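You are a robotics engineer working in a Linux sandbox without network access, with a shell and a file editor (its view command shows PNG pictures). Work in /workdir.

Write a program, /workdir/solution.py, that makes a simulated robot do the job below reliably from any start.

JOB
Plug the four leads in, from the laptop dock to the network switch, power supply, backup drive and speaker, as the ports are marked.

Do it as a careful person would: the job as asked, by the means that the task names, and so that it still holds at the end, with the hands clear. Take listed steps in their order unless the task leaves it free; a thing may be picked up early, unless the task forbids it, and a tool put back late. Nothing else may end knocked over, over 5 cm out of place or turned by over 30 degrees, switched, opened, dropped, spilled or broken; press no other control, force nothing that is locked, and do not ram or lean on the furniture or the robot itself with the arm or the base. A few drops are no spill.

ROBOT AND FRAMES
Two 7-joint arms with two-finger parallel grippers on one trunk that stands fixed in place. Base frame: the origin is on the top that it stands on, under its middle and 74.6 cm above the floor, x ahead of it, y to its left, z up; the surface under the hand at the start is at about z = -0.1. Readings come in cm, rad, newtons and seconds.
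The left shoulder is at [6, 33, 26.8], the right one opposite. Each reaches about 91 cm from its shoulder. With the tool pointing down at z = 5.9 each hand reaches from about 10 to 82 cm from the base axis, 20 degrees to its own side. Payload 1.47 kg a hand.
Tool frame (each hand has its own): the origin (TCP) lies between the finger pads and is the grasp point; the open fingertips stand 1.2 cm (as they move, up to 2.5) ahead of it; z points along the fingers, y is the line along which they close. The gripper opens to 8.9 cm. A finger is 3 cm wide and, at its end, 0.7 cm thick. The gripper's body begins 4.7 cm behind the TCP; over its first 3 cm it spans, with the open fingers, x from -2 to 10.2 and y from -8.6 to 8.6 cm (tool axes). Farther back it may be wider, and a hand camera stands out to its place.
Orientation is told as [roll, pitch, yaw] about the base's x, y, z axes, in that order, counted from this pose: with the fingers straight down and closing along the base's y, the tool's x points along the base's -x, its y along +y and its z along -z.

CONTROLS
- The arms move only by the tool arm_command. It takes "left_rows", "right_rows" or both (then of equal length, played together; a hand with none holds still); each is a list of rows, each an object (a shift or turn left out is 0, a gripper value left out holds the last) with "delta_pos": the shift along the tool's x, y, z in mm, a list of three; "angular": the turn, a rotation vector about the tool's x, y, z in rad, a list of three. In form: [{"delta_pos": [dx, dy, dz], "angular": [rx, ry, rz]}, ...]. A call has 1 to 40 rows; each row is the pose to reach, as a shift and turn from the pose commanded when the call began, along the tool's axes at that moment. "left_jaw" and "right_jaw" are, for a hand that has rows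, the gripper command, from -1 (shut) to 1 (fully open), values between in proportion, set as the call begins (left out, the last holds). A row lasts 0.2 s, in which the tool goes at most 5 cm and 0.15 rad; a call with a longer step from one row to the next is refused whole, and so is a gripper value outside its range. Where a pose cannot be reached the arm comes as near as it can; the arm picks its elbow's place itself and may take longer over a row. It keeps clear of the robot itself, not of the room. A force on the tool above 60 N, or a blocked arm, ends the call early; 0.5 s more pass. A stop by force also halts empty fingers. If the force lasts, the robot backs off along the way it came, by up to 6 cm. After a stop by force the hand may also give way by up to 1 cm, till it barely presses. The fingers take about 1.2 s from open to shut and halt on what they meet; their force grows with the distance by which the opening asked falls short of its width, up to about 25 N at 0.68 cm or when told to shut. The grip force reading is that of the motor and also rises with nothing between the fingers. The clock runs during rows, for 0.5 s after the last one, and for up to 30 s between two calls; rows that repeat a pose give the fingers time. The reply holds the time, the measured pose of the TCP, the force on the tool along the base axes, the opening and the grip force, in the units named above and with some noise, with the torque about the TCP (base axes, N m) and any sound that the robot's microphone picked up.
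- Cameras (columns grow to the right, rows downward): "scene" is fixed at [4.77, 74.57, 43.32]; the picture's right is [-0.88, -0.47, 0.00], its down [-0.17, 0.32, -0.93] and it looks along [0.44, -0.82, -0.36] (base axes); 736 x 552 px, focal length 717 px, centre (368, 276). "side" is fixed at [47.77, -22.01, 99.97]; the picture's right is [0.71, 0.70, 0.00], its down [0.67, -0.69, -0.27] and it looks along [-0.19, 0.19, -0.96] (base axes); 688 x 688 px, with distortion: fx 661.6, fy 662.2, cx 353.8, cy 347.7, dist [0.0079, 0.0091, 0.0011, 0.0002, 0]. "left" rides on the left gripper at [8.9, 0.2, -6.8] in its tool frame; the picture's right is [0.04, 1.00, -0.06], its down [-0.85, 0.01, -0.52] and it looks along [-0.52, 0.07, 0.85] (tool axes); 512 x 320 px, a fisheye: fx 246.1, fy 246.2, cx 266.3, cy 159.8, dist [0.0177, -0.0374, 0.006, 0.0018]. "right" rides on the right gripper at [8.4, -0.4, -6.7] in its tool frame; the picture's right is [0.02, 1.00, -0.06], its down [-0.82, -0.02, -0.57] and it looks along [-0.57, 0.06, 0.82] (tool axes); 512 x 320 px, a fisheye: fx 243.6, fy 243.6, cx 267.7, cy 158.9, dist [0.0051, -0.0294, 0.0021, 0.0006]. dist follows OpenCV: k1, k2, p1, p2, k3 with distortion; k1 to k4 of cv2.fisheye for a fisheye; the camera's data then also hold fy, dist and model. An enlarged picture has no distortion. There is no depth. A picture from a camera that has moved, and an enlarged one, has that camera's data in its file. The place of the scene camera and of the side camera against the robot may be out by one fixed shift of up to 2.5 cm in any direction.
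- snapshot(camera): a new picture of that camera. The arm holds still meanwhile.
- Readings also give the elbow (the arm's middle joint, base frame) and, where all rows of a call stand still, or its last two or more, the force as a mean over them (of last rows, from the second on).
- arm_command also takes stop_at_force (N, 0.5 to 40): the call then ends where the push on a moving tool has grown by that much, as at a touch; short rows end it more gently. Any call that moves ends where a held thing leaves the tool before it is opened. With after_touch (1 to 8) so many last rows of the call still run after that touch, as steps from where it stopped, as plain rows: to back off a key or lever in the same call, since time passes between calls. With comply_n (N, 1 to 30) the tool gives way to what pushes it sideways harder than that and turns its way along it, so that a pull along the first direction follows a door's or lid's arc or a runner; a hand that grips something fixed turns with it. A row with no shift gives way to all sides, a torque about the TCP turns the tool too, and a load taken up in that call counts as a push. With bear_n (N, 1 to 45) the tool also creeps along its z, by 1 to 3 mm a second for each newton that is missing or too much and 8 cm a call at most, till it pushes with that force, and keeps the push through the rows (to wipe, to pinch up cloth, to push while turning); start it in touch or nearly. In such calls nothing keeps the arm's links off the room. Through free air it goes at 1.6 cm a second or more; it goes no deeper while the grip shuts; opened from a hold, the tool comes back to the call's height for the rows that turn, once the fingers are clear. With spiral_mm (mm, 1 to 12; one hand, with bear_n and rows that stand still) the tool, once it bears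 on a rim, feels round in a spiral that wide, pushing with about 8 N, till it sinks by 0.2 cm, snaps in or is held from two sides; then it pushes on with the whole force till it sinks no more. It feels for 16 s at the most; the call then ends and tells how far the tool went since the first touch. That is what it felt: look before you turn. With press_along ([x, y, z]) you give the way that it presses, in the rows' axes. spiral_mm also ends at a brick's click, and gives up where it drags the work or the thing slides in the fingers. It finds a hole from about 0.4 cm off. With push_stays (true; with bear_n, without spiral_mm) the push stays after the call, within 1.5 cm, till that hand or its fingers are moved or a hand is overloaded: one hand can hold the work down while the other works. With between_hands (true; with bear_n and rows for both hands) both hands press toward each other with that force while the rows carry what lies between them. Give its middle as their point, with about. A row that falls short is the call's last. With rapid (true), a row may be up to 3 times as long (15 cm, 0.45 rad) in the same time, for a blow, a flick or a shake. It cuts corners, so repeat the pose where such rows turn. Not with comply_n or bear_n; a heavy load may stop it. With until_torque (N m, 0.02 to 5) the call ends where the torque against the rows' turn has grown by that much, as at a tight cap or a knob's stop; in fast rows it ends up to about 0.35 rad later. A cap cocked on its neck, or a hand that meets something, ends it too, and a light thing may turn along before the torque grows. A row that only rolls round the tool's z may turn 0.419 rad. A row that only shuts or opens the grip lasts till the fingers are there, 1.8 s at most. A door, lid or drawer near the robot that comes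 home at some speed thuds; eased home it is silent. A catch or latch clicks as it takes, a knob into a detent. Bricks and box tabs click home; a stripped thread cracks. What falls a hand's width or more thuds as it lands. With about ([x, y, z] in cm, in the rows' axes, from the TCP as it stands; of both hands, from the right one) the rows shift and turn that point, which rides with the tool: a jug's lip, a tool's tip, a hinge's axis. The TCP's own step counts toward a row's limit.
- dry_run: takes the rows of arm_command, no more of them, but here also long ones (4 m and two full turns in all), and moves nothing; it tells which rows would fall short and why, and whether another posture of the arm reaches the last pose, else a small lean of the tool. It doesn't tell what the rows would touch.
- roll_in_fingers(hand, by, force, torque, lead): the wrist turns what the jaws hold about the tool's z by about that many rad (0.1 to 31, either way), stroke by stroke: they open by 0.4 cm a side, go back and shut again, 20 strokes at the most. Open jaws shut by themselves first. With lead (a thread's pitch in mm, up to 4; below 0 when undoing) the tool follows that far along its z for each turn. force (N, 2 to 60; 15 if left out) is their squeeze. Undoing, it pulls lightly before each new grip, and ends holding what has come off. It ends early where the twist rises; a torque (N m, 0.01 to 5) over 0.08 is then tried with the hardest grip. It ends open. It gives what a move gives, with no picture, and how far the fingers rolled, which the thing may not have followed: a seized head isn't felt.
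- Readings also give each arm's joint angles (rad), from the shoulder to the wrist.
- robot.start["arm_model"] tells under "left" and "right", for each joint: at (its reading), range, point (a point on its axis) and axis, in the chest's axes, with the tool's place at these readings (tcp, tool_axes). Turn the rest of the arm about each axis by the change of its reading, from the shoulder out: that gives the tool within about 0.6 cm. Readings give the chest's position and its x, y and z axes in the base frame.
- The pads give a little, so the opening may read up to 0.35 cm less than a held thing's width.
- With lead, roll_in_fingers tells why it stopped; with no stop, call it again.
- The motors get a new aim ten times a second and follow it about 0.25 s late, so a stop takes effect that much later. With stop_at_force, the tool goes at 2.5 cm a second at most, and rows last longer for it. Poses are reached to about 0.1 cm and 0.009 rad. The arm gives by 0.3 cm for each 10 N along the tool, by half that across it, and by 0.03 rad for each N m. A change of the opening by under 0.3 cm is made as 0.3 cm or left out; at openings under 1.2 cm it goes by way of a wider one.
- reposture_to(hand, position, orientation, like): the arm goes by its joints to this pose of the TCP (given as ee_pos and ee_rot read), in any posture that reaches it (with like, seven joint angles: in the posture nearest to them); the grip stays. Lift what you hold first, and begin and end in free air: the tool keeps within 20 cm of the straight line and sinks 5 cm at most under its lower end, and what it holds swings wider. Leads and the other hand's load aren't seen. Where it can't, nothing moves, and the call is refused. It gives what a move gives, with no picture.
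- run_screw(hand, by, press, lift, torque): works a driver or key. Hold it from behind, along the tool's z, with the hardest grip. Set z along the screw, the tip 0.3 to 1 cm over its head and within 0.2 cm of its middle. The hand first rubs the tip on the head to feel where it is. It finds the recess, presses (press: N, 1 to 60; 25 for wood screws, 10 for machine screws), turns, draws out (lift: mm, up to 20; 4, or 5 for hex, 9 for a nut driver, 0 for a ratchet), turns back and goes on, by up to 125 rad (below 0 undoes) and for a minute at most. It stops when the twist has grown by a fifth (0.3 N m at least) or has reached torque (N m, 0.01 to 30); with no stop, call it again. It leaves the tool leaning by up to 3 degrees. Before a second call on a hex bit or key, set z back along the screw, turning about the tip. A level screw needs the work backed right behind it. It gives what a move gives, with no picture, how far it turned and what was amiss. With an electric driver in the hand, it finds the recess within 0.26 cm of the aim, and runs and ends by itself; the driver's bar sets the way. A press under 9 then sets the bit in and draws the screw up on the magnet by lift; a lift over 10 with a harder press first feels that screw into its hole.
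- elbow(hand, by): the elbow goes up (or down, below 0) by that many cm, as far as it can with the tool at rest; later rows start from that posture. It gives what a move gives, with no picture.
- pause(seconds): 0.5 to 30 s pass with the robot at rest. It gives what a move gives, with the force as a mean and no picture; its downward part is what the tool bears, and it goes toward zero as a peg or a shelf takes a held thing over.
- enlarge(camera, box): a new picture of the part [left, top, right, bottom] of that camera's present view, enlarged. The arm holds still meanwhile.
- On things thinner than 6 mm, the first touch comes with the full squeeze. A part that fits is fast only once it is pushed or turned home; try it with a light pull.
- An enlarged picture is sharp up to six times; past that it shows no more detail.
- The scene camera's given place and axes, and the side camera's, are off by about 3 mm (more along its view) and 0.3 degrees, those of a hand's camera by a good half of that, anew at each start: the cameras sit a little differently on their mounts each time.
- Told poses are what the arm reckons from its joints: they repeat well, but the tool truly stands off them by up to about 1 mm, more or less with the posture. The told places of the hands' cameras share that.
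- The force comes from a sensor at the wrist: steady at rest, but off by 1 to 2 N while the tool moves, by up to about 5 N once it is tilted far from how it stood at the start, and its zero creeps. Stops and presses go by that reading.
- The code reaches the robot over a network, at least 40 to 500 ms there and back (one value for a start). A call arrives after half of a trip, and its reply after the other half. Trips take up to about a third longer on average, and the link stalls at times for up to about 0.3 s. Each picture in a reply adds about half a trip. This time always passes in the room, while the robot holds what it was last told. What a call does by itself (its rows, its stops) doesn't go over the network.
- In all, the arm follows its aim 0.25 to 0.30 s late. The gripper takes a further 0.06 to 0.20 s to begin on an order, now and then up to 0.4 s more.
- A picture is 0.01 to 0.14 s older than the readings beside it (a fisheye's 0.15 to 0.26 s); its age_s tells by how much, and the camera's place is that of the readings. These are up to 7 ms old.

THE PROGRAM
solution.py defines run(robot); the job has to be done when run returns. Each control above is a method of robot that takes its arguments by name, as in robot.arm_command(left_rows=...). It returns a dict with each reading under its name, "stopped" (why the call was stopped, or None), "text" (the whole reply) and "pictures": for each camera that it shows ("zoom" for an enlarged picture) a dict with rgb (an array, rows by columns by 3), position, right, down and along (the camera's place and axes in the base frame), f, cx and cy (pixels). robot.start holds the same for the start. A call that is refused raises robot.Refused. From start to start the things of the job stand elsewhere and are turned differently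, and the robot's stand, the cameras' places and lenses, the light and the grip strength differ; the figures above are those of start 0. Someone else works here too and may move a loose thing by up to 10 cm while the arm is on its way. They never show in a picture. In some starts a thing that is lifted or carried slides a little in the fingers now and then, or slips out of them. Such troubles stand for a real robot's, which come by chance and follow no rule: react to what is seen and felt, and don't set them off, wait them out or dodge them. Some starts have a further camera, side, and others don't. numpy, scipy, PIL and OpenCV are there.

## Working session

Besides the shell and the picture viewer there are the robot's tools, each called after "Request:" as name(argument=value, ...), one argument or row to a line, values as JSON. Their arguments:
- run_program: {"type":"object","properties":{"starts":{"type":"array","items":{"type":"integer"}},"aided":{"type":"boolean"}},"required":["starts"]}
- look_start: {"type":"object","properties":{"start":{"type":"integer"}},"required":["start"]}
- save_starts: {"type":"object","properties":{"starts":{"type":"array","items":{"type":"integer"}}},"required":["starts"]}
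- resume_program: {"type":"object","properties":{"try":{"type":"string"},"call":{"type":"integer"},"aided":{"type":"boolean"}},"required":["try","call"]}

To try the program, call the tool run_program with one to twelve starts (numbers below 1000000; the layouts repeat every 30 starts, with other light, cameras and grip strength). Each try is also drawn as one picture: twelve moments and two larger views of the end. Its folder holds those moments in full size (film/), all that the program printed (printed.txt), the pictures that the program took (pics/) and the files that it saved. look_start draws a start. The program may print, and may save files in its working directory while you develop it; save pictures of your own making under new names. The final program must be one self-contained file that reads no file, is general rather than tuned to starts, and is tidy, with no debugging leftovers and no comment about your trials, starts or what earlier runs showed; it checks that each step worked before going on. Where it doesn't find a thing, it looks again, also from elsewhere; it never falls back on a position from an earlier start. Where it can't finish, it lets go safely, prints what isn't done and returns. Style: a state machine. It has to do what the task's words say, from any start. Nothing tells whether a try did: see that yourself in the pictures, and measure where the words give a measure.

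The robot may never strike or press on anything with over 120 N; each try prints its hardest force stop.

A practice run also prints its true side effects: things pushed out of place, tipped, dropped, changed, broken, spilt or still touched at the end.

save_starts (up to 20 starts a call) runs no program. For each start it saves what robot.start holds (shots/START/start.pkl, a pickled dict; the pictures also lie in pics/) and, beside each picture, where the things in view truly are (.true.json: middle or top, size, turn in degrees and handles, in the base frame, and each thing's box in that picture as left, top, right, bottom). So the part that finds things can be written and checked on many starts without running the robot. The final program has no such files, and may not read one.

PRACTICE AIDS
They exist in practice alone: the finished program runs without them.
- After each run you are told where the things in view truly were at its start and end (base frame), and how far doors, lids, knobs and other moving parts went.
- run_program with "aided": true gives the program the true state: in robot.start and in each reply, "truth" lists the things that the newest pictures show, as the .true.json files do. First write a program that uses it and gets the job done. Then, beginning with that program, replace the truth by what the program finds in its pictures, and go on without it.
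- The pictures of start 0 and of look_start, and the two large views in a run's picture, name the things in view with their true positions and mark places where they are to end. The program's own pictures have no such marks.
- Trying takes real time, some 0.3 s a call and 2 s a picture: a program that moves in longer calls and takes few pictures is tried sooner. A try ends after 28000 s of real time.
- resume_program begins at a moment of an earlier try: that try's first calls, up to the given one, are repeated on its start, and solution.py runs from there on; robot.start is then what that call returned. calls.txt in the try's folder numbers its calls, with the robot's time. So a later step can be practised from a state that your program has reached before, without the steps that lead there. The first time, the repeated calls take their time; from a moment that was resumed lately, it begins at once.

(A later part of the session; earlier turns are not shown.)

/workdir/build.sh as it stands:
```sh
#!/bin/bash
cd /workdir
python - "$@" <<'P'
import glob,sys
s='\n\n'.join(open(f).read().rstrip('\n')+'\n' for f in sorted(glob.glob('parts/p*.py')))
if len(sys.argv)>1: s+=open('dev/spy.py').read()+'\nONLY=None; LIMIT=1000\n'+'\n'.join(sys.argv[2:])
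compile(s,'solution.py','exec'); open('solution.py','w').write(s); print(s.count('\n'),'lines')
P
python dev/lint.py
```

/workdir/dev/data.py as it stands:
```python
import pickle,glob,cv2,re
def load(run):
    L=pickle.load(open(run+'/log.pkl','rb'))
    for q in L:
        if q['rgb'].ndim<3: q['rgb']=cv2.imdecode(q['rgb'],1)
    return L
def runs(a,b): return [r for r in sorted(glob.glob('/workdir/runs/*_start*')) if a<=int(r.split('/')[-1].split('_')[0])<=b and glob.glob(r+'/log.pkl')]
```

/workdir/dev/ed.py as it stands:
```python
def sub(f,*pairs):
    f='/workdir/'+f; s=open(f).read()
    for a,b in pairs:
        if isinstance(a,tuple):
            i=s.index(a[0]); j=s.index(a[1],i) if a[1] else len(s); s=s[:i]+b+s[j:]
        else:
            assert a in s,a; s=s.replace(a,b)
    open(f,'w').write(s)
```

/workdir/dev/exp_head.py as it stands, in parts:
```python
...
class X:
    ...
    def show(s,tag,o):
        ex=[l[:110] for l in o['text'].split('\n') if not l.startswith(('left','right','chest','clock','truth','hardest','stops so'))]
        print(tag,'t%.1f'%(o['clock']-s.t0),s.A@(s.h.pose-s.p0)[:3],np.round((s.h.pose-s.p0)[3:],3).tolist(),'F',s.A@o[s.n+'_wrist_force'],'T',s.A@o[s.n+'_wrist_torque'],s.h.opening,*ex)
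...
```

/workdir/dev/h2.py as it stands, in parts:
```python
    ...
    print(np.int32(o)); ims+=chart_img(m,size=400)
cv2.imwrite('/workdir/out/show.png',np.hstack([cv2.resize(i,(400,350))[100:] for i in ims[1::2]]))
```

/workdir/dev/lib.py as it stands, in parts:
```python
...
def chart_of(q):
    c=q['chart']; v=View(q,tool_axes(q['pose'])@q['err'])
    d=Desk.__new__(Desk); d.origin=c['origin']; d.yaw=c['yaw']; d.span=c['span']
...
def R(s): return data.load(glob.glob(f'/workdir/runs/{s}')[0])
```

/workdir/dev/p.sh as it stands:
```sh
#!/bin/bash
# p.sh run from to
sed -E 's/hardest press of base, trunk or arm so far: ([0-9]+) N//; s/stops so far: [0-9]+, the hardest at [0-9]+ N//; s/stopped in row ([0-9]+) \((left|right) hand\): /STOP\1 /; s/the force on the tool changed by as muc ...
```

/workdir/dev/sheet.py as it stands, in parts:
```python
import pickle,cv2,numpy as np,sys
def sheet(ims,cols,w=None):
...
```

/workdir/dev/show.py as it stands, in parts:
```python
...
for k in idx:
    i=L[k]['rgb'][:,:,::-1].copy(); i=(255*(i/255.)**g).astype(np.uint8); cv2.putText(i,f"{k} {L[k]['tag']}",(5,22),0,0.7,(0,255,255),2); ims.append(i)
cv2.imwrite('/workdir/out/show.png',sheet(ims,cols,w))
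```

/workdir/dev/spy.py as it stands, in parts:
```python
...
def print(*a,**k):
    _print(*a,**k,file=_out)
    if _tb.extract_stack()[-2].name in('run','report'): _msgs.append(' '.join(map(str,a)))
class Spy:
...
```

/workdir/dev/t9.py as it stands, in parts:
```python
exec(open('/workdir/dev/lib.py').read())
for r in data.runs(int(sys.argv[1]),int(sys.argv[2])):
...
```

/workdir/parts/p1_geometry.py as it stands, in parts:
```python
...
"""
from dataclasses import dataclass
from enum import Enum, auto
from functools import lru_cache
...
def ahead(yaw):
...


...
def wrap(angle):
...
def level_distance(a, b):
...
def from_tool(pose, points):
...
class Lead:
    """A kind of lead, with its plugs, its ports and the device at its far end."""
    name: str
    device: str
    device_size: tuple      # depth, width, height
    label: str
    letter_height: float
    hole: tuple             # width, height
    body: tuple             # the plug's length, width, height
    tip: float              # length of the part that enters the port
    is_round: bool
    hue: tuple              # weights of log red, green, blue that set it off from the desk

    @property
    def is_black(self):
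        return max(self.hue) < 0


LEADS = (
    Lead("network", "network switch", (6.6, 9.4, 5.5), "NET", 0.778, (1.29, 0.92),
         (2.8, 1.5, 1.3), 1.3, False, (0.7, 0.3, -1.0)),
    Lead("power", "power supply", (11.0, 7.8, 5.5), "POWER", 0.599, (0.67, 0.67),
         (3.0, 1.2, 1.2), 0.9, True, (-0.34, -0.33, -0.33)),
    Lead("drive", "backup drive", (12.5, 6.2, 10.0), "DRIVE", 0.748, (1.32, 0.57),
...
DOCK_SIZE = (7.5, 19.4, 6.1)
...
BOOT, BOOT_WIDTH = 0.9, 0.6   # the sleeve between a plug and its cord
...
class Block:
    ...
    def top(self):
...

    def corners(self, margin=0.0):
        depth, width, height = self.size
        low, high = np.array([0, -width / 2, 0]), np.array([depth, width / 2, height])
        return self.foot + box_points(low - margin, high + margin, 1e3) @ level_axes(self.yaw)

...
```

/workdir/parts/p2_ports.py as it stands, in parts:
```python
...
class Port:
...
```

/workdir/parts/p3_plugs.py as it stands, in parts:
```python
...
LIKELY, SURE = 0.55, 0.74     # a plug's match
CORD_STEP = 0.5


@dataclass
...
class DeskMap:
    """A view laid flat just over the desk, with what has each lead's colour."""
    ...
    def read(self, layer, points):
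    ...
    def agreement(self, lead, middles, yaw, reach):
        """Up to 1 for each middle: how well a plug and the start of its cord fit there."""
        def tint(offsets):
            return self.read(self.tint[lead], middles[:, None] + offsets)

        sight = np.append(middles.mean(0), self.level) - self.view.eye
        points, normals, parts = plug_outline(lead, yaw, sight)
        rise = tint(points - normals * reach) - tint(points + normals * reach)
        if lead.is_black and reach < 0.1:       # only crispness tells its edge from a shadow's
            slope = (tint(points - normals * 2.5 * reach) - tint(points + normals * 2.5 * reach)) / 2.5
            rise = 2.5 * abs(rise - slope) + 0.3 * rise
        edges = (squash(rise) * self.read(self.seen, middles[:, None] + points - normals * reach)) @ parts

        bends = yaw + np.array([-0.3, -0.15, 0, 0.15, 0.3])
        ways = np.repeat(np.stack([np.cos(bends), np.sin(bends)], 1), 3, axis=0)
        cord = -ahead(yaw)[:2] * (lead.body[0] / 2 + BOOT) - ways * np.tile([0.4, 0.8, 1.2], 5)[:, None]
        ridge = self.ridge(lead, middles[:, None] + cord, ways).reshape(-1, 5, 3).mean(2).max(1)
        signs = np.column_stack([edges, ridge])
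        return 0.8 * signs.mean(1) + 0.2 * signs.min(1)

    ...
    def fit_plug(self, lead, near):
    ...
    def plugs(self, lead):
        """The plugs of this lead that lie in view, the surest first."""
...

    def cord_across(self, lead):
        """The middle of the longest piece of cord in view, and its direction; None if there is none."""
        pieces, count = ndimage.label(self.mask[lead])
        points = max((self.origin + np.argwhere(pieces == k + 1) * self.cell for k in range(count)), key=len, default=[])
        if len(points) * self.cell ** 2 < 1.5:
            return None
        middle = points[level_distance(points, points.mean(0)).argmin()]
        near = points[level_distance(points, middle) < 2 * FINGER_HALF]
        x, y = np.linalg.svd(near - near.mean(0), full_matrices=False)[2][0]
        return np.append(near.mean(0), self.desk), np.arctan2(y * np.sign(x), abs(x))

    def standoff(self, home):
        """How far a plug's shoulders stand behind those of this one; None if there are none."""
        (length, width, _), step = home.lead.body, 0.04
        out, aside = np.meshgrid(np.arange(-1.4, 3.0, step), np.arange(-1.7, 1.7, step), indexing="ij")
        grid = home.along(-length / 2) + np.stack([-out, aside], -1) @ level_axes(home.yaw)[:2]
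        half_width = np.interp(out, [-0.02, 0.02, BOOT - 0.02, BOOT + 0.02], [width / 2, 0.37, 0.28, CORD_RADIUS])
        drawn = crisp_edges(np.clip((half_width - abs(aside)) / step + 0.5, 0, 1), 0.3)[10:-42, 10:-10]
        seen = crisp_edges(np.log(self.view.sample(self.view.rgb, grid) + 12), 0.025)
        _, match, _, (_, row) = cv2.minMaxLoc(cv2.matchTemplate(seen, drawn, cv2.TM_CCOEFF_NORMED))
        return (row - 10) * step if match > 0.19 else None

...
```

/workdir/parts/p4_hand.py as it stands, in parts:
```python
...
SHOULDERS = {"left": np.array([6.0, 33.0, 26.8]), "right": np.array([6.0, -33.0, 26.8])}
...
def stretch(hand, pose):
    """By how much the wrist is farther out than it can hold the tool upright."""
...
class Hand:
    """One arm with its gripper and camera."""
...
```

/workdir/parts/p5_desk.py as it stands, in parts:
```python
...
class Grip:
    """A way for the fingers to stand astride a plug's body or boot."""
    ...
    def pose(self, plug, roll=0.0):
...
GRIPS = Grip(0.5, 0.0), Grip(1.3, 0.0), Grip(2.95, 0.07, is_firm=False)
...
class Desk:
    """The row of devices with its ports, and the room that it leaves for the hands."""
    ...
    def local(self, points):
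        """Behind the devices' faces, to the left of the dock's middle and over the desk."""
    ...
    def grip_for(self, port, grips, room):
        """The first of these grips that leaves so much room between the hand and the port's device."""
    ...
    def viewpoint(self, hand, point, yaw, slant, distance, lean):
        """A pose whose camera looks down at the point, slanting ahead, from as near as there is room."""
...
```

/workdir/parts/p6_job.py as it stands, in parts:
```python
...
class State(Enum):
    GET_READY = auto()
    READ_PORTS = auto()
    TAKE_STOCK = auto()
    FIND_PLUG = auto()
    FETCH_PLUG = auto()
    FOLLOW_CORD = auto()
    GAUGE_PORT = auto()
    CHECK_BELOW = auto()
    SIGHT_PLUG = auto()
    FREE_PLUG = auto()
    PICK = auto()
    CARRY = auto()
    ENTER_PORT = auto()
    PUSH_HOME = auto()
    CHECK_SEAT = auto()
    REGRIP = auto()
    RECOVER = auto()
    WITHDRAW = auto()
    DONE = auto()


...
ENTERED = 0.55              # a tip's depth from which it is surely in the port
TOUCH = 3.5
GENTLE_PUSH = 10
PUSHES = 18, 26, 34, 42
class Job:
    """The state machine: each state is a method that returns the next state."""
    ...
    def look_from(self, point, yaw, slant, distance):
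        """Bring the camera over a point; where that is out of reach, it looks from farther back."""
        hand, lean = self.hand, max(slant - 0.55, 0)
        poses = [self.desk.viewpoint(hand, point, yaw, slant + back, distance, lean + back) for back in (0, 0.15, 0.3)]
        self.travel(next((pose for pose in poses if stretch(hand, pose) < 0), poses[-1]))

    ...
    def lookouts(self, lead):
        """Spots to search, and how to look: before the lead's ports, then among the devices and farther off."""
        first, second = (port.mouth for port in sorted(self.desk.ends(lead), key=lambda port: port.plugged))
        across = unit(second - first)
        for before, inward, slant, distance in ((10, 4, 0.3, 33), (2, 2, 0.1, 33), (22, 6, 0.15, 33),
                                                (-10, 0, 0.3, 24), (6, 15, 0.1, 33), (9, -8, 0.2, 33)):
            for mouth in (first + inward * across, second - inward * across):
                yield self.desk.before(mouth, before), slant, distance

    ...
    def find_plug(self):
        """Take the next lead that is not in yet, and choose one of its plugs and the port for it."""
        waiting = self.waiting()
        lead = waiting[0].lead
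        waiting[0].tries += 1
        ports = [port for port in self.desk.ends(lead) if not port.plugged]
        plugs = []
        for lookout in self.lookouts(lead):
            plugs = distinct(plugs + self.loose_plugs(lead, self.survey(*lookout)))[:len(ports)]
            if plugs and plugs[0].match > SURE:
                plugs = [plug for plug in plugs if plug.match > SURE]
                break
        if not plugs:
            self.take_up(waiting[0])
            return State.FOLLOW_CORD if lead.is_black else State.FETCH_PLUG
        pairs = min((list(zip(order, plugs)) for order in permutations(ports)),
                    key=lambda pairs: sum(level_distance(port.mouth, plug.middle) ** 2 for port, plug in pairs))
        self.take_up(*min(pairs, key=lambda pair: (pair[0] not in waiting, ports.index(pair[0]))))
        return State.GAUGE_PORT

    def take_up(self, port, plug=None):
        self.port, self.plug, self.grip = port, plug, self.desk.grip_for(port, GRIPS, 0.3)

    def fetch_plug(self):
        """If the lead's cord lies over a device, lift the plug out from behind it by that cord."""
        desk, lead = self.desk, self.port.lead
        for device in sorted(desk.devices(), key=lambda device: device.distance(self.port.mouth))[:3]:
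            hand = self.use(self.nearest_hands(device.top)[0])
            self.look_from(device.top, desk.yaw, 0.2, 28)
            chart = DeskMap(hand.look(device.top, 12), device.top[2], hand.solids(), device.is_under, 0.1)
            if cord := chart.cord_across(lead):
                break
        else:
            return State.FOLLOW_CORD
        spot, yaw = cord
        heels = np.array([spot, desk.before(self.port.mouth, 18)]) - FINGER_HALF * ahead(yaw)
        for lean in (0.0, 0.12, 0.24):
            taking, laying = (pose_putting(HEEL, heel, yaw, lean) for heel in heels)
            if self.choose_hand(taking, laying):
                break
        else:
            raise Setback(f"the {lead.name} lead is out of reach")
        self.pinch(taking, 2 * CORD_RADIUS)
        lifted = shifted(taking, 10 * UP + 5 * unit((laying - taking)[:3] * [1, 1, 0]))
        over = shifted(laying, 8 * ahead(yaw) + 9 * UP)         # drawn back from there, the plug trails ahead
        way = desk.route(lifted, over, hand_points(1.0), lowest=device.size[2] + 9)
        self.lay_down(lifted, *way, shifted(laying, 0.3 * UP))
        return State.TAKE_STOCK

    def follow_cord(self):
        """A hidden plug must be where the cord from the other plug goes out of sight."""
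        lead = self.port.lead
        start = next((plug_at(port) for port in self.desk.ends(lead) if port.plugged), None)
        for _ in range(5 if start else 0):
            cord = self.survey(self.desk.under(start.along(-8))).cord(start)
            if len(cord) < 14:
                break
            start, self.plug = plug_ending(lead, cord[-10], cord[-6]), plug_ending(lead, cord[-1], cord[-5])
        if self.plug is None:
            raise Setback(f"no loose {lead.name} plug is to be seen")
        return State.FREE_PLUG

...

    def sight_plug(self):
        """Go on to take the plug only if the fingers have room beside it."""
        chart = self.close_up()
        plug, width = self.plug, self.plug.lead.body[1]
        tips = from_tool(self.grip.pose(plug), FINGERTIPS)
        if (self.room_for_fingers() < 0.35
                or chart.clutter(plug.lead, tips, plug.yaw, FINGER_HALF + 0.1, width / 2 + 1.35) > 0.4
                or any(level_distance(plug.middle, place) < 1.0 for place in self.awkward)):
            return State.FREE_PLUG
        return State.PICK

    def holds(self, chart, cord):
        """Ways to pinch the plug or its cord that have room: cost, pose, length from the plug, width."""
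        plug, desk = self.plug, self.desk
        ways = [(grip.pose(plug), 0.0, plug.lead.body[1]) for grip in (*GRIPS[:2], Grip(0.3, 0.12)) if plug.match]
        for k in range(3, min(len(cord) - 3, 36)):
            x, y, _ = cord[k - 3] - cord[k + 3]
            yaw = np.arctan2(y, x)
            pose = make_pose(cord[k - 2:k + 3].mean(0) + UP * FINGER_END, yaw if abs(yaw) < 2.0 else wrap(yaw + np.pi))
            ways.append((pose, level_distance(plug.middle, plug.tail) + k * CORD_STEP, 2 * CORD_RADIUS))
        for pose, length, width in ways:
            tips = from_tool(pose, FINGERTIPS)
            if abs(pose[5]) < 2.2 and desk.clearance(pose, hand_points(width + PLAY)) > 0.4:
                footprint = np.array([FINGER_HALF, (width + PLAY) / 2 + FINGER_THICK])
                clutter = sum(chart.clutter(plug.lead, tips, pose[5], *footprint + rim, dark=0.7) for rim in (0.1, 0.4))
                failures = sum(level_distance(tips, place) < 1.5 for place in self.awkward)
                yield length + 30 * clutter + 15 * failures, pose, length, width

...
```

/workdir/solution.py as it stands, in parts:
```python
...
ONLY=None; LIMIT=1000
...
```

Request:
run_program(
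  starts=[172,142,136,138,139,140],
)

```text
start 172: the program ran to its end; ended at 1127 s after 661 calls; force stops 0; side effects: none; picture: runs/034_start172/film.png
truly, at the start (base frame, cm): network lead middle [45.2, 6.7, 2.5]; network plug middle [60.4, -3.9, 0.5], turned -63.0 degrees; network plug middle [46.6, 24.4, 0.5], turned -65.0 degrees; power lead middle [36.7, 10.9, 0.4]; power plug middle [46.4, 4.0, 0.4], turned -120.0 degrees; power plug middle [40.7, 13.4, 0.5], turned -123.0 degrees; drive lead middle [31.8, -10.6, 0.1]; drive plug middle [39.7, -12.3, 0.3], turned -154.0 degrees; drive plug middle [32.3, -21.2, 0.3], turned -149.0 degrees; sound lead middle [31.1, -13.4, 0.1]; sound plug middle [42.9, -1.3, 0.4], turned -147.0 degrees; sound plug middle [41.5, -27.1, 0.4], turned -67.0 degrees
truly, at the end (base frame, cm): network lead middle [36.7, 11.3, 1.0]; network plug middle [41.7, -6.1, 0.6], turned -131.0 degrees; network plug middle [47.5, 32.8, 2.8], turned -89.0 degrees; power lead middle [40.3, 12.7, 1.5]; power plug middle [47.6, 6.0, 2.8], turned -90.0 degrees; power plug middle [47.4, 18.4, 2.8], turned -89.0 degrees; drive lead middle [40.5, -13.5, 1.7]; drive plug middle [47.7, -7.2, 2.8], turned -90.0 degrees; drive plug middle [47.9, -19.7, 2.8], turned -89.0 degrees; sound lead middle [35.6, -18.9, 0.8]; sound plug middle [48.0, -2.8, 2.8], turned -89.0 degrees; sound plug middle [48.4, -34.1, 2.8], turned -89.0 degrees
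F.nT.TCFF.FF.pF.p.d.d.s.sF
pick: the fingers shut to 1.95 cm; free_plug: the fingers came down on something x2; pick: the fingers shut to 1.27 cm; Not done: the network lead is not plugged into the laptop dock.; END t 1127 cpu 109; WANT 47.7,1.5 47.3,32.9 47.5,6.0 47.3,18.3 47.6,-7.3 47.7,-19.7 48.0,-2.9 48.3,-34.2 z2.9 x1

start 142: the program ran to its end; ended at 1124 s after 639 calls; force stops 0; side effects: none; picture: runs/034_start142/film.png
truly, at the start (base frame, cm): network lead middle [45.2, 6.7, 2.5]; network plug middle [60.4, -3.9, 0.5], turned -63.0 degrees; network plug middle [46.6, 24.4, 0.5], turned -65.0 degrees; power lead middle [36.7, 10.9, 0.4]; power plug middle [46.4, 4.0, 0.4], turned -120.0 degrees; power plug middle [40.7, 13.4, 0.5], turned -123.0 degrees; drive lead middle [31.8, -10.6, 0.1]; drive plug middle [39.7, -12.3, 0.3], turned -154.0 degrees; drive plug middle [32.3, -21.2, 0.3], turned -149.0 degrees; sound lead middle [31.0, -13.4, 0.1]; sound plug middle [43.0, -1.3, 0.4], turned -147.0 degrees; sound plug middle [41.5, -27.1, 0.4], turned -69.0 degrees
truly, at the end (base frame, cm): network lead middle [37.1, 10.9, 1.5]; network plug middle [41.7, -5.2, 0.8], turned -53.0 degrees; network plug middle [47.5, 32.8, 2.8], turned -88.0 degrees; power lead middle [40.2, 12.5, 1.4]; power plug middle [47.6, 6.0, 2.8], turned -90.0 degrees; power plug middle [47.4, 18.3, 2.8], turned -89.0 degrees; drive lead middle [40.6, -13.6, 1.2]; drive plug middle [47.7, -7.2, 2.8], turned -89.0 degrees; drive plug middle [47.9, -19.7, 2.8], turned -89.0 degrees; sound lead middle [35.6, -19.1, 0.7]; sound plug middle [48.0, -2.9, 2.8], turned -89.0 degrees; sound plug middle [48.4, -34.1, 2.8], turned -89.0 degrees
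F.nT.FFFFF.p.p.d.d.s.sRsFFF
pick: the fingers shut to 2.0 cm; free_plug: the fingers shut to 1.97 cm x3; free_plug: the fingers shut to 2.0 cm; free_plug: the fingers came down on something x3; Not done: the network lead is not plugged into the laptop dock.; END t 1124 cpu 106; WANT 47.8,1.6 47.3,32.9 47.4,6.0 47.3,18.4 47.6,-7.3 47.7,-19.7 47.9,-3.0 48.2,-34.2 z2.9 x1

start 136: the program ran to its end; ended at 649 s after 384 calls; force stops 0; side effects: none; picture: runs/034_start136/film.png
truly, at the start (base frame, cm): network lead middle [24.5, 24.6, -0.7]; network plug middle [33.0, 9.1, -0.3], turned -64.0 degrees; network plug middle [35.9, 39.2, -0.3], turned -140.0 degrees; power lead middle [28.2, 7.4, -0.2]; power plug middle [36.4, 2.9, -0.3], turned -81.0 degrees; power plug middle [33.5, 17.4, -0.3], turned -56.0 degrees; drive lead middle [30.0, -16.8, -0.7]; drive plug middle [35.7, -9.2, -0.4], turned -54.0 degrees; drive plug middle [36.7, -15.9, -0.4], turned -29.0 degrees; sound lead middle [25.1, -14.2, -0.7]; sound plug middle [35.2, 0.4, -0.3], turned -108.0 degrees; sound plug middle [38.2, -33.5, -0.3], turned -106.0 degrees
truly, at the end (base frame, cm): network lead middle [28.0, 18.9, 0.0]; network plug middle [40.8, 3.3, 2.1], turned -90.0 degrees; network plug middle [40.5, 34.6, 2.1], turned -90.0 degrees; power lead middle [33.3, 13.7, 1.0]; power plug middle [40.4, 7.7, 2.0], turned -90.0 degrees; power plug middle [40.4, 20.1, 2.1], turned -90.0 degrees; drive lead middle [33.3, -11.3, 0.8]; drive plug middle [40.6, -5.5, 2.0], turned -89.0 degrees; drive plug middle [40.7, -17.9, 2.0], turned -89.0 degrees; sound lead middle [28.4, -16.5, 0.1]; sound plug middle [40.9, -1.1, 2.0], turned -89.0 degrees; sound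 plug middle [41.1, -32.4, 2.1], turned -89.0 degrees
.F.pF.p.F.n.n.d.d.s.s
pick: the fingers came down on something x2; END t 649 cpu 69; WANT 40.6,3.2 40.3,34.5 40.3,7.7 40.2,20.0 40.3,-5.5 40.6,-17.9 40.7,-1.1 41.0,-32.4 z2.1 x1

start 138: the program ran to its end; ended at 572 s after 304 calls; force stops 0; side effects: none; picture: runs/034_start138/film.png
truly, at the start (base frame, cm): network lead middle [30.9, 25.6, -0.4]; network plug middle [42.8, 13.2, 0.0], turned -99.0 degrees; network plug middle [43.2, 45.2, 0.0], turned -61.0 degrees; power lead middle [28.1, 16.2, -0.2]; power plug middle [34.0, 7.2, 0.0], turned -108.0 degrees; power plug middle [36.2, 22.4, 0.0], turned -99.0 degrees; drive lead middle [33.1, -13.8, -0.4]; drive plug middle [42.5, -8.5, -0.1], turned -98.0 degrees; drive plug middle [37.3, -21.4, -0.1], turned -80.0 degrees; sound lead middle [25.3, -14.6, -0.4]; sound plug middle [42.4, 0.3, 0.0], turned -63.0 degrees; sound plug middle [32.5, -31.6, 0.0], turned -99.0 degrees
truly, at the end (base frame, cm): network lead middle [35.1, 23.8, 0.4]; network plug middle [46.2, 8.4, 2.4], turned -95.0 degrees; network plug middle [48.6, 39.6, 2.4], turned -94.0 degrees; power lead middle [39.4, 19.4, 1.4]; power plug middle [46.3, 12.8, 2.4], turned -94.0 degrees; power plug middle [47.3, 25.2, 2.4], turned -94.0 degrees; drive lead middle [41.6, -3.8, 1.0]; drive plug middle [44.3, -12.6, 2.3], turned -96.0 degrees; drive plug middle [45.2, -0.4, 2.4], turned -93.0 degrees; sound lead middle [32.4, -10.3, 0.4]; sound plug middle [46.0, 4.0, 2.4], turned -94.0 degrees; sound plug middle [43.6, -27.2, 2.4], turned -94.0 degrees
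.n.n.p.pF.d.s.sRs.d
END t 572 cpu 41; WANT 46.0,8.4 48.5,39.6 46.1,12.8 47.1,25.1 45.1,-0.3 44.2,-12.7 45.7,4.0 43.4,-27.1 z2.4 x1

start 139: the program ran to its end; ended at 532 s after 272 calls; force stops 0; side effects: none; picture: runs/034_start139/film.png
truly, at the start (base frame, cm): network lead middle [24.3, 16.3, 0.1]; network plug middle [41.1, 5.5, 0.5], turned -72.0 degrees; network plug middle [33.7, 30.4, 0.5], turned -97.0 degrees; power lead middle [25.6, 18.5, 0.1]; power plug middle [26.8, 14.9, 0.4], turned -59.0 degrees; power plug middle [37.2, 18.6, 0.4], turned -109.0 degrees; drive lead middle [31.1, -12.5, 0.1]; drive plug middle [38.8, -4.7, 0.3], turned -60.0 degrees; drive plug middle [36.8, -14.4, 0.3], turned -49.0 degrees; sound lead middle [18.6, -16.3, 0.1]; sound plug middle [30.2, -1.4, 0.4], turned -84.0 degrees; sound plug middle [33.0, -30.8, 0.4], turned -84.0 degrees
truly, at the end (base frame, cm): network lead middle [29.6, 20.3, 0.8]; network plug middle [42.7, 5.3, 2.8], turned -89.0 degrees; network plug middle [42.0, 36.6, 2.8], turned -89.0 degrees; power lead middle [34.8, 16.0, 1.6]; power plug middle [42.3, 9.7, 2.8], turned -88.0 degrees; power plug middle [42.0, 22.1, 2.8], turned -88.0 degrees; drive lead middle [35.4, -10.0, 1.8]; drive plug middle [42.6, -3.6, 2.9], turned -87.0 degrees; drive plug middle [42.9, -15.9, 2.8], turned -88.0 degrees; sound lead middle [30.6, -14.1, 0.8]; sound plug middle [42.7, 0.9, 2.8], turned -89.0 degrees; sound plug middle [43.5, -30.4, 2.8], turned -88.0 degrees
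.n.n.p.p.d.d.s.sRs
END t 532 cpu 37; WANT 42.5,5.3 41.9,36.6 42.2,9.7 41.9,22.1 42.4,-3.4 42.8,-15.9 42.7,0.9 43.5,-30.4 z2.9 x1

start 140: the program ran to its end; ended at 575 s after 297 calls; force stops 0; side effects: none; picture: runs/034_start140/film.png
truly, at the start (base frame, cm): network lead middle [26.3, 13.8, -0.3]; network plug middle [40.7, 2.0, 0.1], turned -46.0 degrees; network plug middle [32.0, 36.2, 0.1], turned -57.0 degrees; power lead middle [27.3, 15.6, -0.2]; power plug middle [31.2, 7.4, 0.1], turned -94.0 degrees; power plug middle [36.5, 18.9, 0.1], turned -109.0 degrees; drive lead middle [27.8, -11.5, -0.1]; drive plug middle [36.5, -8.8, 0.0], turned -112.0 degrees; drive plug middle [33.2, -19.9, 0.0], turned -113.0 degrees; sound lead middle [27.9, -19.5, -0.2]; sound plug middle [38.4, -3.1, 0.1], turned -96.0 degrees; sound plug middle [42.0, -34.0, 0.1], turned -91.0 degrees
truly, at the end (base frame, cm): network lead middle [27.5, 15.5, 0.5]; network plug middle [42.2, 3.0, 2.5], turned -80.0 degrees; network plug middle [36.9, 33.8, 2.5], turned -80.0 degrees; power lead middle [33.0, 12.8, 1.4]; power plug middle [41.2, 7.2, 2.5], turned -80.0 degrees; power plug middle [39.1, 19.5, 2.5], turned -80.0 degrees; drive lead middle [37.3, -13.1, 1.1]; drive plug middle [43.4, -5.8, 2.5], turned -80.0 degrees; drive plug middle [45.5, -18.0, 2.5], turned -81.0 degrees; sound lead middle [35.1, -20.8, 0.6]; sound plug middle [43.0, -1.4, 2.5], turned -80.0 degrees; sound plug middle [48.3, -32.2, 2.5], turned -81.0 degrees
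F.n.n.p.p.d.dF.s.sRs
END t 575 cpu 40; WANT 41.9,2.9 36.6,33.8 41.0,7.2 38.9,19.5 43.3,-5.8 45.4,-18.0 42.9,-1.5 48.2,-32.3 z2.6 x1
```

```bash
cd /workdir && python - <<'E'
exec(open('/workdir/dev/lib.py').read())
ims=[]
for r in('034_start172','034_start142'):
    L=R(r); t=[k for k,q in enumerate(L) if q['tag']=='fetch_plug'][0]
    S=[k for k,q in enumerate(L) if q['tag']=='sight_plug' and k>t and q['chart']['lead']=='network']; print(t,S)
    for k in [t+1,S[0],S[len(S)//2],S[-1]]:
        i=L[k]['rgb'][::-1,::-1,::-1].copy(); cv2.putText(i,f"{k} {L[k]['tag']}",(5,22),0,0.7,(0,255,255),2); ims.append(i)
cv2.imwrite('out/show.png',sheet(ims,4,380))
E
for r in 034_172 034_142; do dev/p.sh $r | grep -m1 "== fetch_plug"; done; cat dev/exp.sh
```

```text
50 [70, 117, 140, 162, 239]
54 [62, 70, 79, 99, 108, 178, 197, 215]
== fetch_plug call 121 t 200 pic 50 network laptop dock
== fetch_plug call 128 t 209 pic 54 network laptop dock
#!/bin/bash
cd /workdir; cat parts/p1_geometry.py parts/p4_hand.py dev/exp_head.py - > solution.py
```

View /workdir/out/show.png

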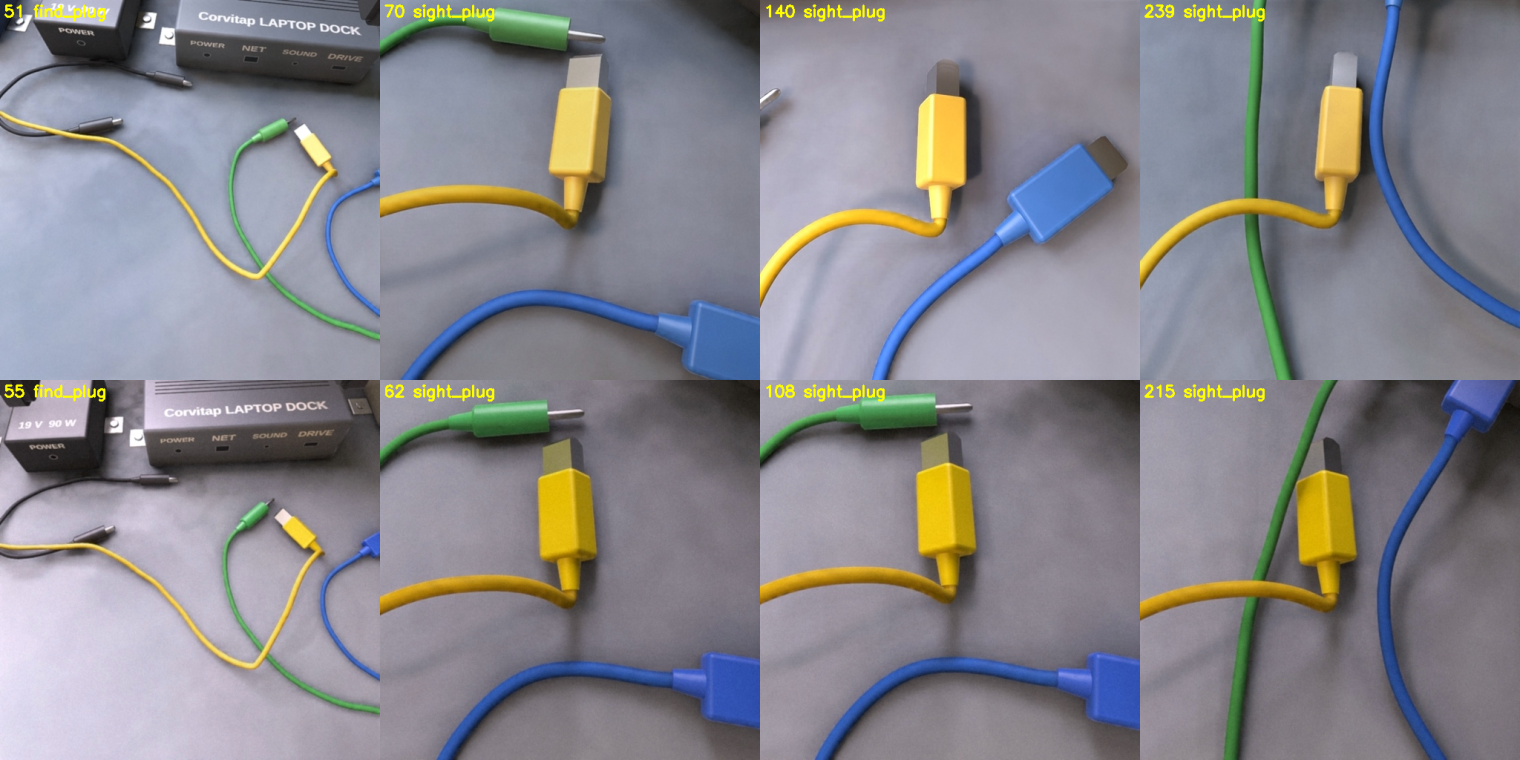

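```bash
cd /workdir && mkdir -p old && cp -r parts old/parts_034 && cat > /tmp/e.py <<'E'
import sys; sys.path.insert(0,'/workdir/dev')
from ed import sub
def cut(f,a,b):
    s=open(f).read(); i=s.index(a); j=s.index(b,i); open(f,'w').write(s[:i]+s[j:])
cut('parts/p6_job.py','    def fetch_plug(','    def follow_cord(')
cut('parts/p3_plugs.py','    def cord_across(','    def standoff(')
cut('parts/p1_geometry.py','    @property\n    def top(','    def corners(')
sub('parts/p1_geometry.py',("import dataclass\n","import dataclass, replace\n"))
sub('parts/p6_job.py',
("    FETCH_PLUG = auto()\n",""),
("State.FOLLOW_CORD if lead.is_black else State.FETCH_PLUG","State.FOLLOW_CORD"),
("""        hand, lean = self.hand, max(slant - 0.55, 0)
        poses = [self.desk.viewpoint(hand, point, yaw, slant + back, distance, lean + back) for back in (0, 0.15, 0.3)]
""","""        hand, desk = self.hand, self.desk
        if desk.local(point)[0] > DOCK_SIZE[0]:         # what lies behind the devices shows only along their row
            yaw, slant, distance = desk.yaw + np.copysign(1.15, point[1] - SHOULDERS[hand.name][1]), 0.5, 22
        lean = max(slant - 0.55, 0)
        poses = [desk.viewpoint(hand, point, yaw, slant + back, distance, lean + back) for back in (0, 0.15, 0.3)]
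"""),
("(-10, 0, 0.3, 24), (6, 15, 0.1, 33)","(-11, 0, 0.5, 22), (-6, 0, 0.3, 26), (6, 15, 0.1, 33)"),
("""        self.port, self.plug, self.grip = port, plug, self.desk.grip_for(port, GRIPS, 0.3)
""","""        self.port, self.plug, self.grip = port, plug, self.desk.grip_for(port, GRIPS, 0.3)
        if plug and min(stretch(hand, self.grip.pose(plug)) for hand in self.hands) > -1:
            self.grip = replace(self.grip, lean=REACHING_LEAN)
"""),
("Grip(0.3, 0.12)","Grip(0.3, REACHING_LEAN)"),
("TOUCH = 3.5\n","REACHING_LEAN = 0.12        # of the wrist, for a plug that lies far off\nTOUCH = 3.5\n"))
E
python /tmp/e.py; ./build.sh dev "LIMIT=420" "ONLY=[0,1]"; python - <<'E'
exec(open('/workdir/dev/lib.py').read())
Y={0:(1.6,32.8),1:(6,18.3),2:(-7.3,-19.7),3:(-2.9,-34.2)}
for x in(42,48.8,51):
  d=Desk([[Port(l,np.array([x,y,3.]),0,1) for y in Y[k]] for k,l in enumerate(LEADS)])
  for name,pt in(('left',[11,1.6,0]),('right',[11.4,-4,.6]),('left',[11,32.8,0]),('right',[11,-34.2,0]),('right',[11,-19.7,0])):
    h=Hand.__new__(Hand); h.name=name; h.eye=np.array([8.7,0,-6.8]); j=Job.__new__(Job); j.hand=h; j.desk=d
    j.travel=lambda p:print(x,name,pt,p,'eye',d.local(from_tool(p,h.eye)),'%.1f'%stretch(h,p))
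    j.look_from(np.array(pt)+[x,0,0],0,.3,18)
E
```

```text
1499 lines
unused: []
long lines: 11
42 left [11, 1.6, 0] [51.46  5.04 16.02  0.    0.   -1.15] eye [ 5.91 13.63 22.82] -3.8
42 right [11.4, -4, 0.6] [51.47 -8.31 18.37  0.    0.    1.15] eye [  5.92 -15.6   25.17] -4.1
42 left [11, 32.8, 0] [51.46 36.24 16.02  0.    0.   -1.15] eye [ 5.91 44.83 22.82] -10.6
42 right [11, -34.2, 0] [ 51.07 -29.89  17.77   0.     0.    -1.15] eye [  5.52 -21.3   24.57] -9.8
42 right [11, -19.7, 0] [ 51.46 -23.14  16.02   0.     0.     1.15] eye [  5.91 -30.43  22.82] -9.8
48.8 left [11, 1.6, 0] [58.29  4.97 12.09  0.   -0.15 -1.15] eye [ 5.56 14.4  17.51] -2.1
48.8 right [11.4, -4, 0.6] [58.44 -7.93 13.49  0.   -0.15  1.15] eye [  5.71 -16.06  18.91] -2.8
48.8 left [11, 32.8, 0] [58.26 36.24 16.02  0.    0.   -1.15] eye [ 5.91 44.83 22.82] -4.7
48.8 right [11, -34.2, 0] [ 57.87 -29.89  17.77   0.     0.    -1.15] eye [  5.52 -21.3   24.57] -4.2
48.8 right [11, -19.7, 0] [ 58.26 -23.14  16.02   0.     0.     1.15] eye [  5.91 -30.43  22.82] -3.9
51 left [11, 1.6, 0] [60.49  4.97 12.09  0.   -0.15 -1.15] eye [ 5.56 14.4  17.51] -0.1
51 right [11.4, -4, 0.6] [60.64 -7.93 13.49  0.   -0.15  1.15] eye [  5.71 -16.06  18.91] -0.8
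51 left [11, 32.8, 0] [60.46 36.24 16.02  0.    0.   -1.15] eye [ 5.91 44.83 22.82] -2.7
51 right [11, -34.2, 0] [ 60.07 -29.89  17.77   0.     0.    -1.15] eye [  5.52 -21.3   24.57] -2.3
51 right [11, -19.7, 0] [ 60.46 -23.14  16.02   0.     0.     1.15] eye [  5.91 -30.43  22.82] -1.9
```

Request:
run_program(
  starts=[172,142],
)

```text
start 172: the program ran to its end; ended at 444 s after 256 calls; force stops 0; side effects: none; picture: runs/035_start172/film.png
truly, at the start (base frame, cm): network lead middle [45.2, 6.7, 2.5]; network plug middle [60.4, -3.9, 0.5], turned -63.0 degrees; network plug middle [46.6, 24.4, 0.5], turned -65.0 degrees; power lead middle [36.7, 10.9, 0.4]; power plug middle [46.4, 4.0, 0.4], turned -120.0 degrees; power plug middle [40.7, 13.4, 0.5], turned -123.0 degrees; drive lead middle [31.8, -10.6, 0.1]; drive plug middle [39.7, -12.3, 0.3], turned -154.0 degrees; drive plug middle [32.3, -21.2, 0.3], turned -149.0 degrees; sound lead middle [31.1, -13.4, 0.1]; sound plug middle [42.9, -1.3, 0.4], turned -147.0 degrees; sound plug middle [41.5, -27.1, 0.4], turned -67.0 degrees
truly, at the end (base frame, cm): network lead middle [45.3, 17.4, 2.3]; network plug middle [60.0, 6.1, 0.5], turned -69.0 degrees; network plug middle [47.6, 32.9, 2.8], turned -90.0 degrees; power lead middle [40.7, 23.2, 0.4]; power plug middle [45.7, 12.9, 0.4], turned 6.0 degrees; power plug middle [35.8, 18.7, 0.4], turned 12.0 degrees; drive lead middle [31.8, -10.6, 0.1]; drive plug middle [39.7, -12.3, 0.3], turned -154.0 degrees; drive plug middle [32.3, -21.2, 0.3], turned -149.0 degrees; sound lead middle [31.1, -13.4, 0.1]; sound plug middle [42.9, -1.3, 0.4], turned -147.0 degrees; sound plug middle [41.5, -27.1, 0.4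], turned -67.0 degrees
F.nCFCFCF
free_plug: the network lead caught on the way x2; Not done: the network lead is not plugged into the laptop dock.; Not done: the power lead is not plugged into the laptop dock.; Not done: the power lead is not plugged into the power supply.; Not done: the drive lead is not plugged into the laptop dock.; Not done: the drive lead is not plugged into the backup drive.; Not done: the sound lead is not plugged into the laptop dock.; Not done: the sound lead is not plugged into the speaker.; END t 444 cpu 42; WANT 47.6,1.6 47.4,32.8 47.3,5.9 47.3,18.2 47.5,-7.3 47.7,-19.6 47.8,-2.9 48.2,-34.1 z2.9 x1

start 142: the program ran to its end; ended at 431 s after 256 calls; force stops 0; side effects: none; picture: runs/035_start142/film.png
truly, at the start (base frame, cm): network lead middle [45.2, 6.7, 2.5]; network plug middle [60.4, -3.9, 0.5], turned -63.0 degrees; network plug middle [46.6, 24.4, 0.5], turned -65.0 degrees; power lead middle [36.7, 10.9, 0.4]; power plug middle [46.4, 4.0, 0.4], turned -120.0 degrees; power plug middle [40.7, 13.4, 0.5], turned -123.0 degrees; drive lead middle [31.8, -10.6, 0.1]; drive plug middle [39.7, -12.3, 0.3], turned -154.0 degrees; drive plug middle [32.3, -21.2, 0.3], turned -149.0 degrees; sound lead middle [31.0, -13.4, 0.1]; sound plug middle [43.0, -1.3, 0.4], turned -147.0 degrees; sound plug middle [41.5, -27.1, 0.4], turned -69.0 degrees
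truly, at the end (base frame, cm): network lead middle [45.1, 17.1, 2.3]; network plug middle [60.1, 7.0, 0.5], turned -64.0 degrees; network plug middle [47.5, 32.9, 2.8], turned -90.0 degrees; power lead middle [40.0, 21.2, 0.5]; power plug middle [46.3, 10.9, 0.4], turned 16.0 degrees; power plug middle [32.6, 17.2, 0.4], turned -9.0 degrees; drive lead middle [31.8, -10.6, 0.1]; drive plug middle [39.7, -12.3, 0.3], turned -154.0 degrees; drive plug middle [32.3, -21.2, 0.3], turned -149.0 degrees; sound lead middle [31.0, -13.4, 0.1]; sound plug middle [43.0, -1.3, 0.4], turned -147.0 degrees; sound plug middle [41.5, -27.1, 0.4], turned -69.0 degrees
F.nCFCFCF
free_plug: the network lead caught on the way; free_plug: the fingers came down on something; Not done: the network lead is not plugged into the laptop dock.; Not done: the power lead is not plugged into the laptop dock.; Not done: the power lead is not plugged into the power supply.; Not done: the drive lead is not plugged into the laptop dock.; Not done: the drive lead is not plugged into the backup drive.; Not done: the sound lead is not plugged into the laptop dock.; Not done: the sound lead is not plugged into the speaker.; END t 431 cpu 39; WANT 47.7,1.7 47.4,32.8 47.4,5.8 47.2,18.3 47.5,-7.4 47.6,-19.8 47.8,-3.0 48.1,-34.2 z2.9 x1
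```

```bash
cd /workdir && python - <<'E'
exec(open('/workdir/dev/lib.py').read())
ims=[]
for r in('035_start172','035_start142'):
    L=R(r); S=[k for k,q in enumerate(L) if q['tag']=='find_plug' and abs(q['pose'][5])>1 and q['pose'][1]<20]; print(S)
    for k in (S[0],S[-1]):
        m=chart_of(L[k]); P=m.plugs(LEADS[0]); print(k,L[k]['pose'],[(p.middle,round(p.yaw,2),round(p.match,2)) for p in P], m.fit_plug(LEADS[0],np.array([60,-3.4])).match)
        ims+=[L[k]['rgb'][:,:,::-1].copy()]
cv2.imwrite('out/show.png',sheet(ims,4,380))
E
```

```text
[27, 28, 46, 47, 66, 67, 88]
27 [58.44  5.63 12.04  0.   -0.15 -1.14] [(array([59.81, -3.47,  0.57]), np.float64(3.08), np.float64(0.63))] 0.6294727770166787
88 [58.47  5.64 12.04  0.   -0.14 -1.13] [(array([59.81,  5.17,  0.56]), np.float64(-2.63), np.float64(0.56))] 0.5216895200583084
[31, 32, 50, 51, 69, 70, 71, 89, 90]
31 [58.2   5.36 12.29  0.   -0.15 -1.13] [(array([59.94, -3.35,  0.54]), np.float64(3.11), np.float64(0.57))] 0.5736467027462018
90 [58.06  5.37 12.1  -0.   -0.15 -1.13] [] 0.041569818219135475
```

View /workdir/out/show.png

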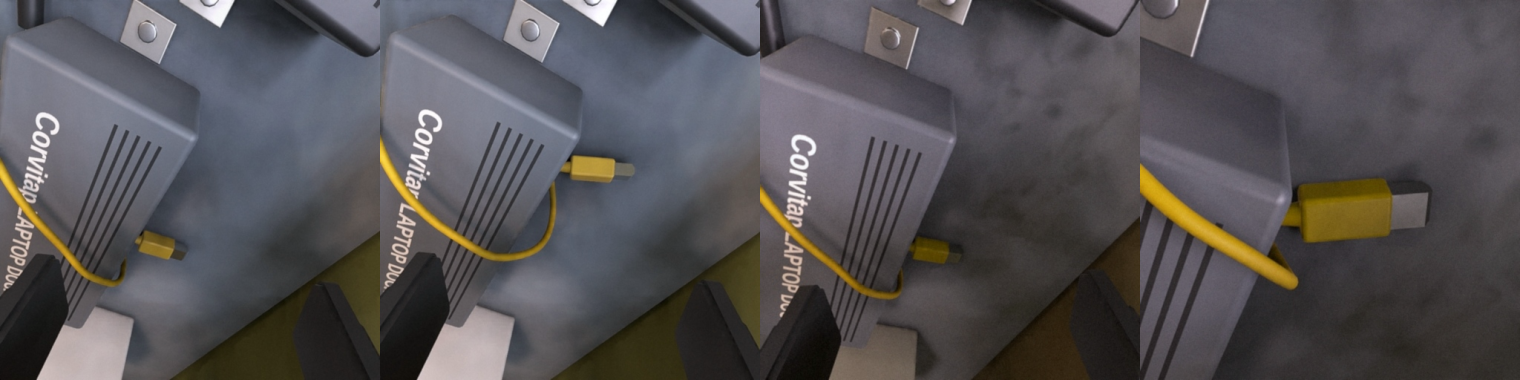

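```bash
cd /workdir && cp parts/p3_plugs.py /tmp/p3_old.py && cat > /tmp/e.py <<'E'
import sys; sys.path.insert(0,'/workdir/dev')
from ed import sub
sub('parts/p6_job.py',
("""        if desk.local(point)[0] > DOCK_SIZE[0]:         # what lies behind the devices shows only along their row
            yaw, slant, distance = desk.yaw + np.copysign(1.15, point[1] - SHOULDERS[hand.name][1]), 0.5, 22
""","""        behind_dock = desk.local(point)[0] - DOCK_SIZE[0]
        if behind_dock > 0:         # what lies there shows only along the backs of the devices
            point = point + (1.5 - behind_dock) * ahead(desk.yaw)
            yaw = desk.yaw + np.copysign(np.pi / 2, point[1] - SHOULDERS[hand.name][1])
"""),
("(-11, 0, 0.5, 22)","(-10, 0, 0.4, 24)"))
sub('parts/p3_plugs.py',
("""        bends = yaw + np.array([-0.3, -0.15, 0, 0.15, 0.3])
        ways = np.repeat(np.stack([np.cos(bends), np.sin(bends)], 1), 3, axis=0)
        cord = -ahead(yaw)[:2] * (lead.body[0] / 2 + BOOT) - ways * np.tile([0.4, 0.8, 1.2], 5)[:, None]
        ridge = self.ridge(lead, middles[:, None] + cord, ways).reshape(-1, 5, 3).mean(2).max(1)
""","""        ways = np.stack([np.cos(yaw + CORD_BENDS), np.sin(yaw + CORD_BENDS)], 1)[:, None]
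        cords = -ahead(yaw)[:2] * (lead.body[0] / 2 + BOOT) - ways * [[0.4], [0.8], [1.2]]
        ridges = self.ridge(lead, middles[:, None, None] + cords, ways).mean(2)
        ridge = (ridges * np.where(abs(CORD_BENDS) < 0.5, 1, 0.7)).max(1)
"""),
("CORD_STEP = 0.5\n","CORD_STEP = 0.5\nCORD_BENDS = np.array([-1.3, -0.95, -0.6, -0.3, -0.15, 0, 0.15, 0.3, 0.6, 0.95, 1.3])      # where it leaves a plug\n"))
s=open('dev/spy.py').read().replace("in('run','report'):","in('run','report')[:1 if ONLY else 2]:"); open('dev/spy.py','w').write(s)
E
python /tmp/e.py; ./build.sh dev "LIMIT=300" "ONLY=[0,1]"
cat > /tmp/t3.py <<'E'
exec(open('/workdir/dev/lib.py').read())
g=dict(globals()); exec(open('/tmp/p3_old.py').read(),g); new=DeskMap.agreement; old=g['DeskMap'].agreement
for r in sys.argv[1:]:
    L=R(r.replace('_','_start')); n=0; out=[]
    for k,q in enumerate(L[:110]):
        if 'chart' in q and not q['chart']['seat']:
            m=chart_of(q)
            for l in LEADS:
                DeskMap.agreement=old; A=m.plugs(l); DeskMap.agreement=new; B=m.plugs(l); n+=len(A)
                same=lambda a,b:level_distance(a.middle,b.middle)<.25 and abs(wrap(a.yaw-b.yaw))<.15
                out+=[f'{k}+{l.name[0]}{b.match:.2f}' for b in B if not any(same(a,b) for a in A) and b.match>.62]+[f'{k}-{l.name[0]}{a.match:.2f}' for a in A if not any(same(a,b) for b in B) and a.match>.62]
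    print(r,n,*out)
E
export OMP_NUM_THREADS=1; (timeout 500 python /tmp/t3.py 034_136 031_125 028_93 028_101 > /tmp/a.txt 2>&1 &  timeout 500 python /tmp/t3.py 033_132 029_105 029_111 031_126 > /tmp/b.txt 2>&1; wait); cat /tmp/a.txt /tmp/b.txt
```

```text
1502 lines
unused: []
long lines: 11
034_136 102
031_125 72
028_93 57 34+p0.82 34-p0.72
028_101 52
033_132 83
029_105 51
029_111 110
031_126 82
```

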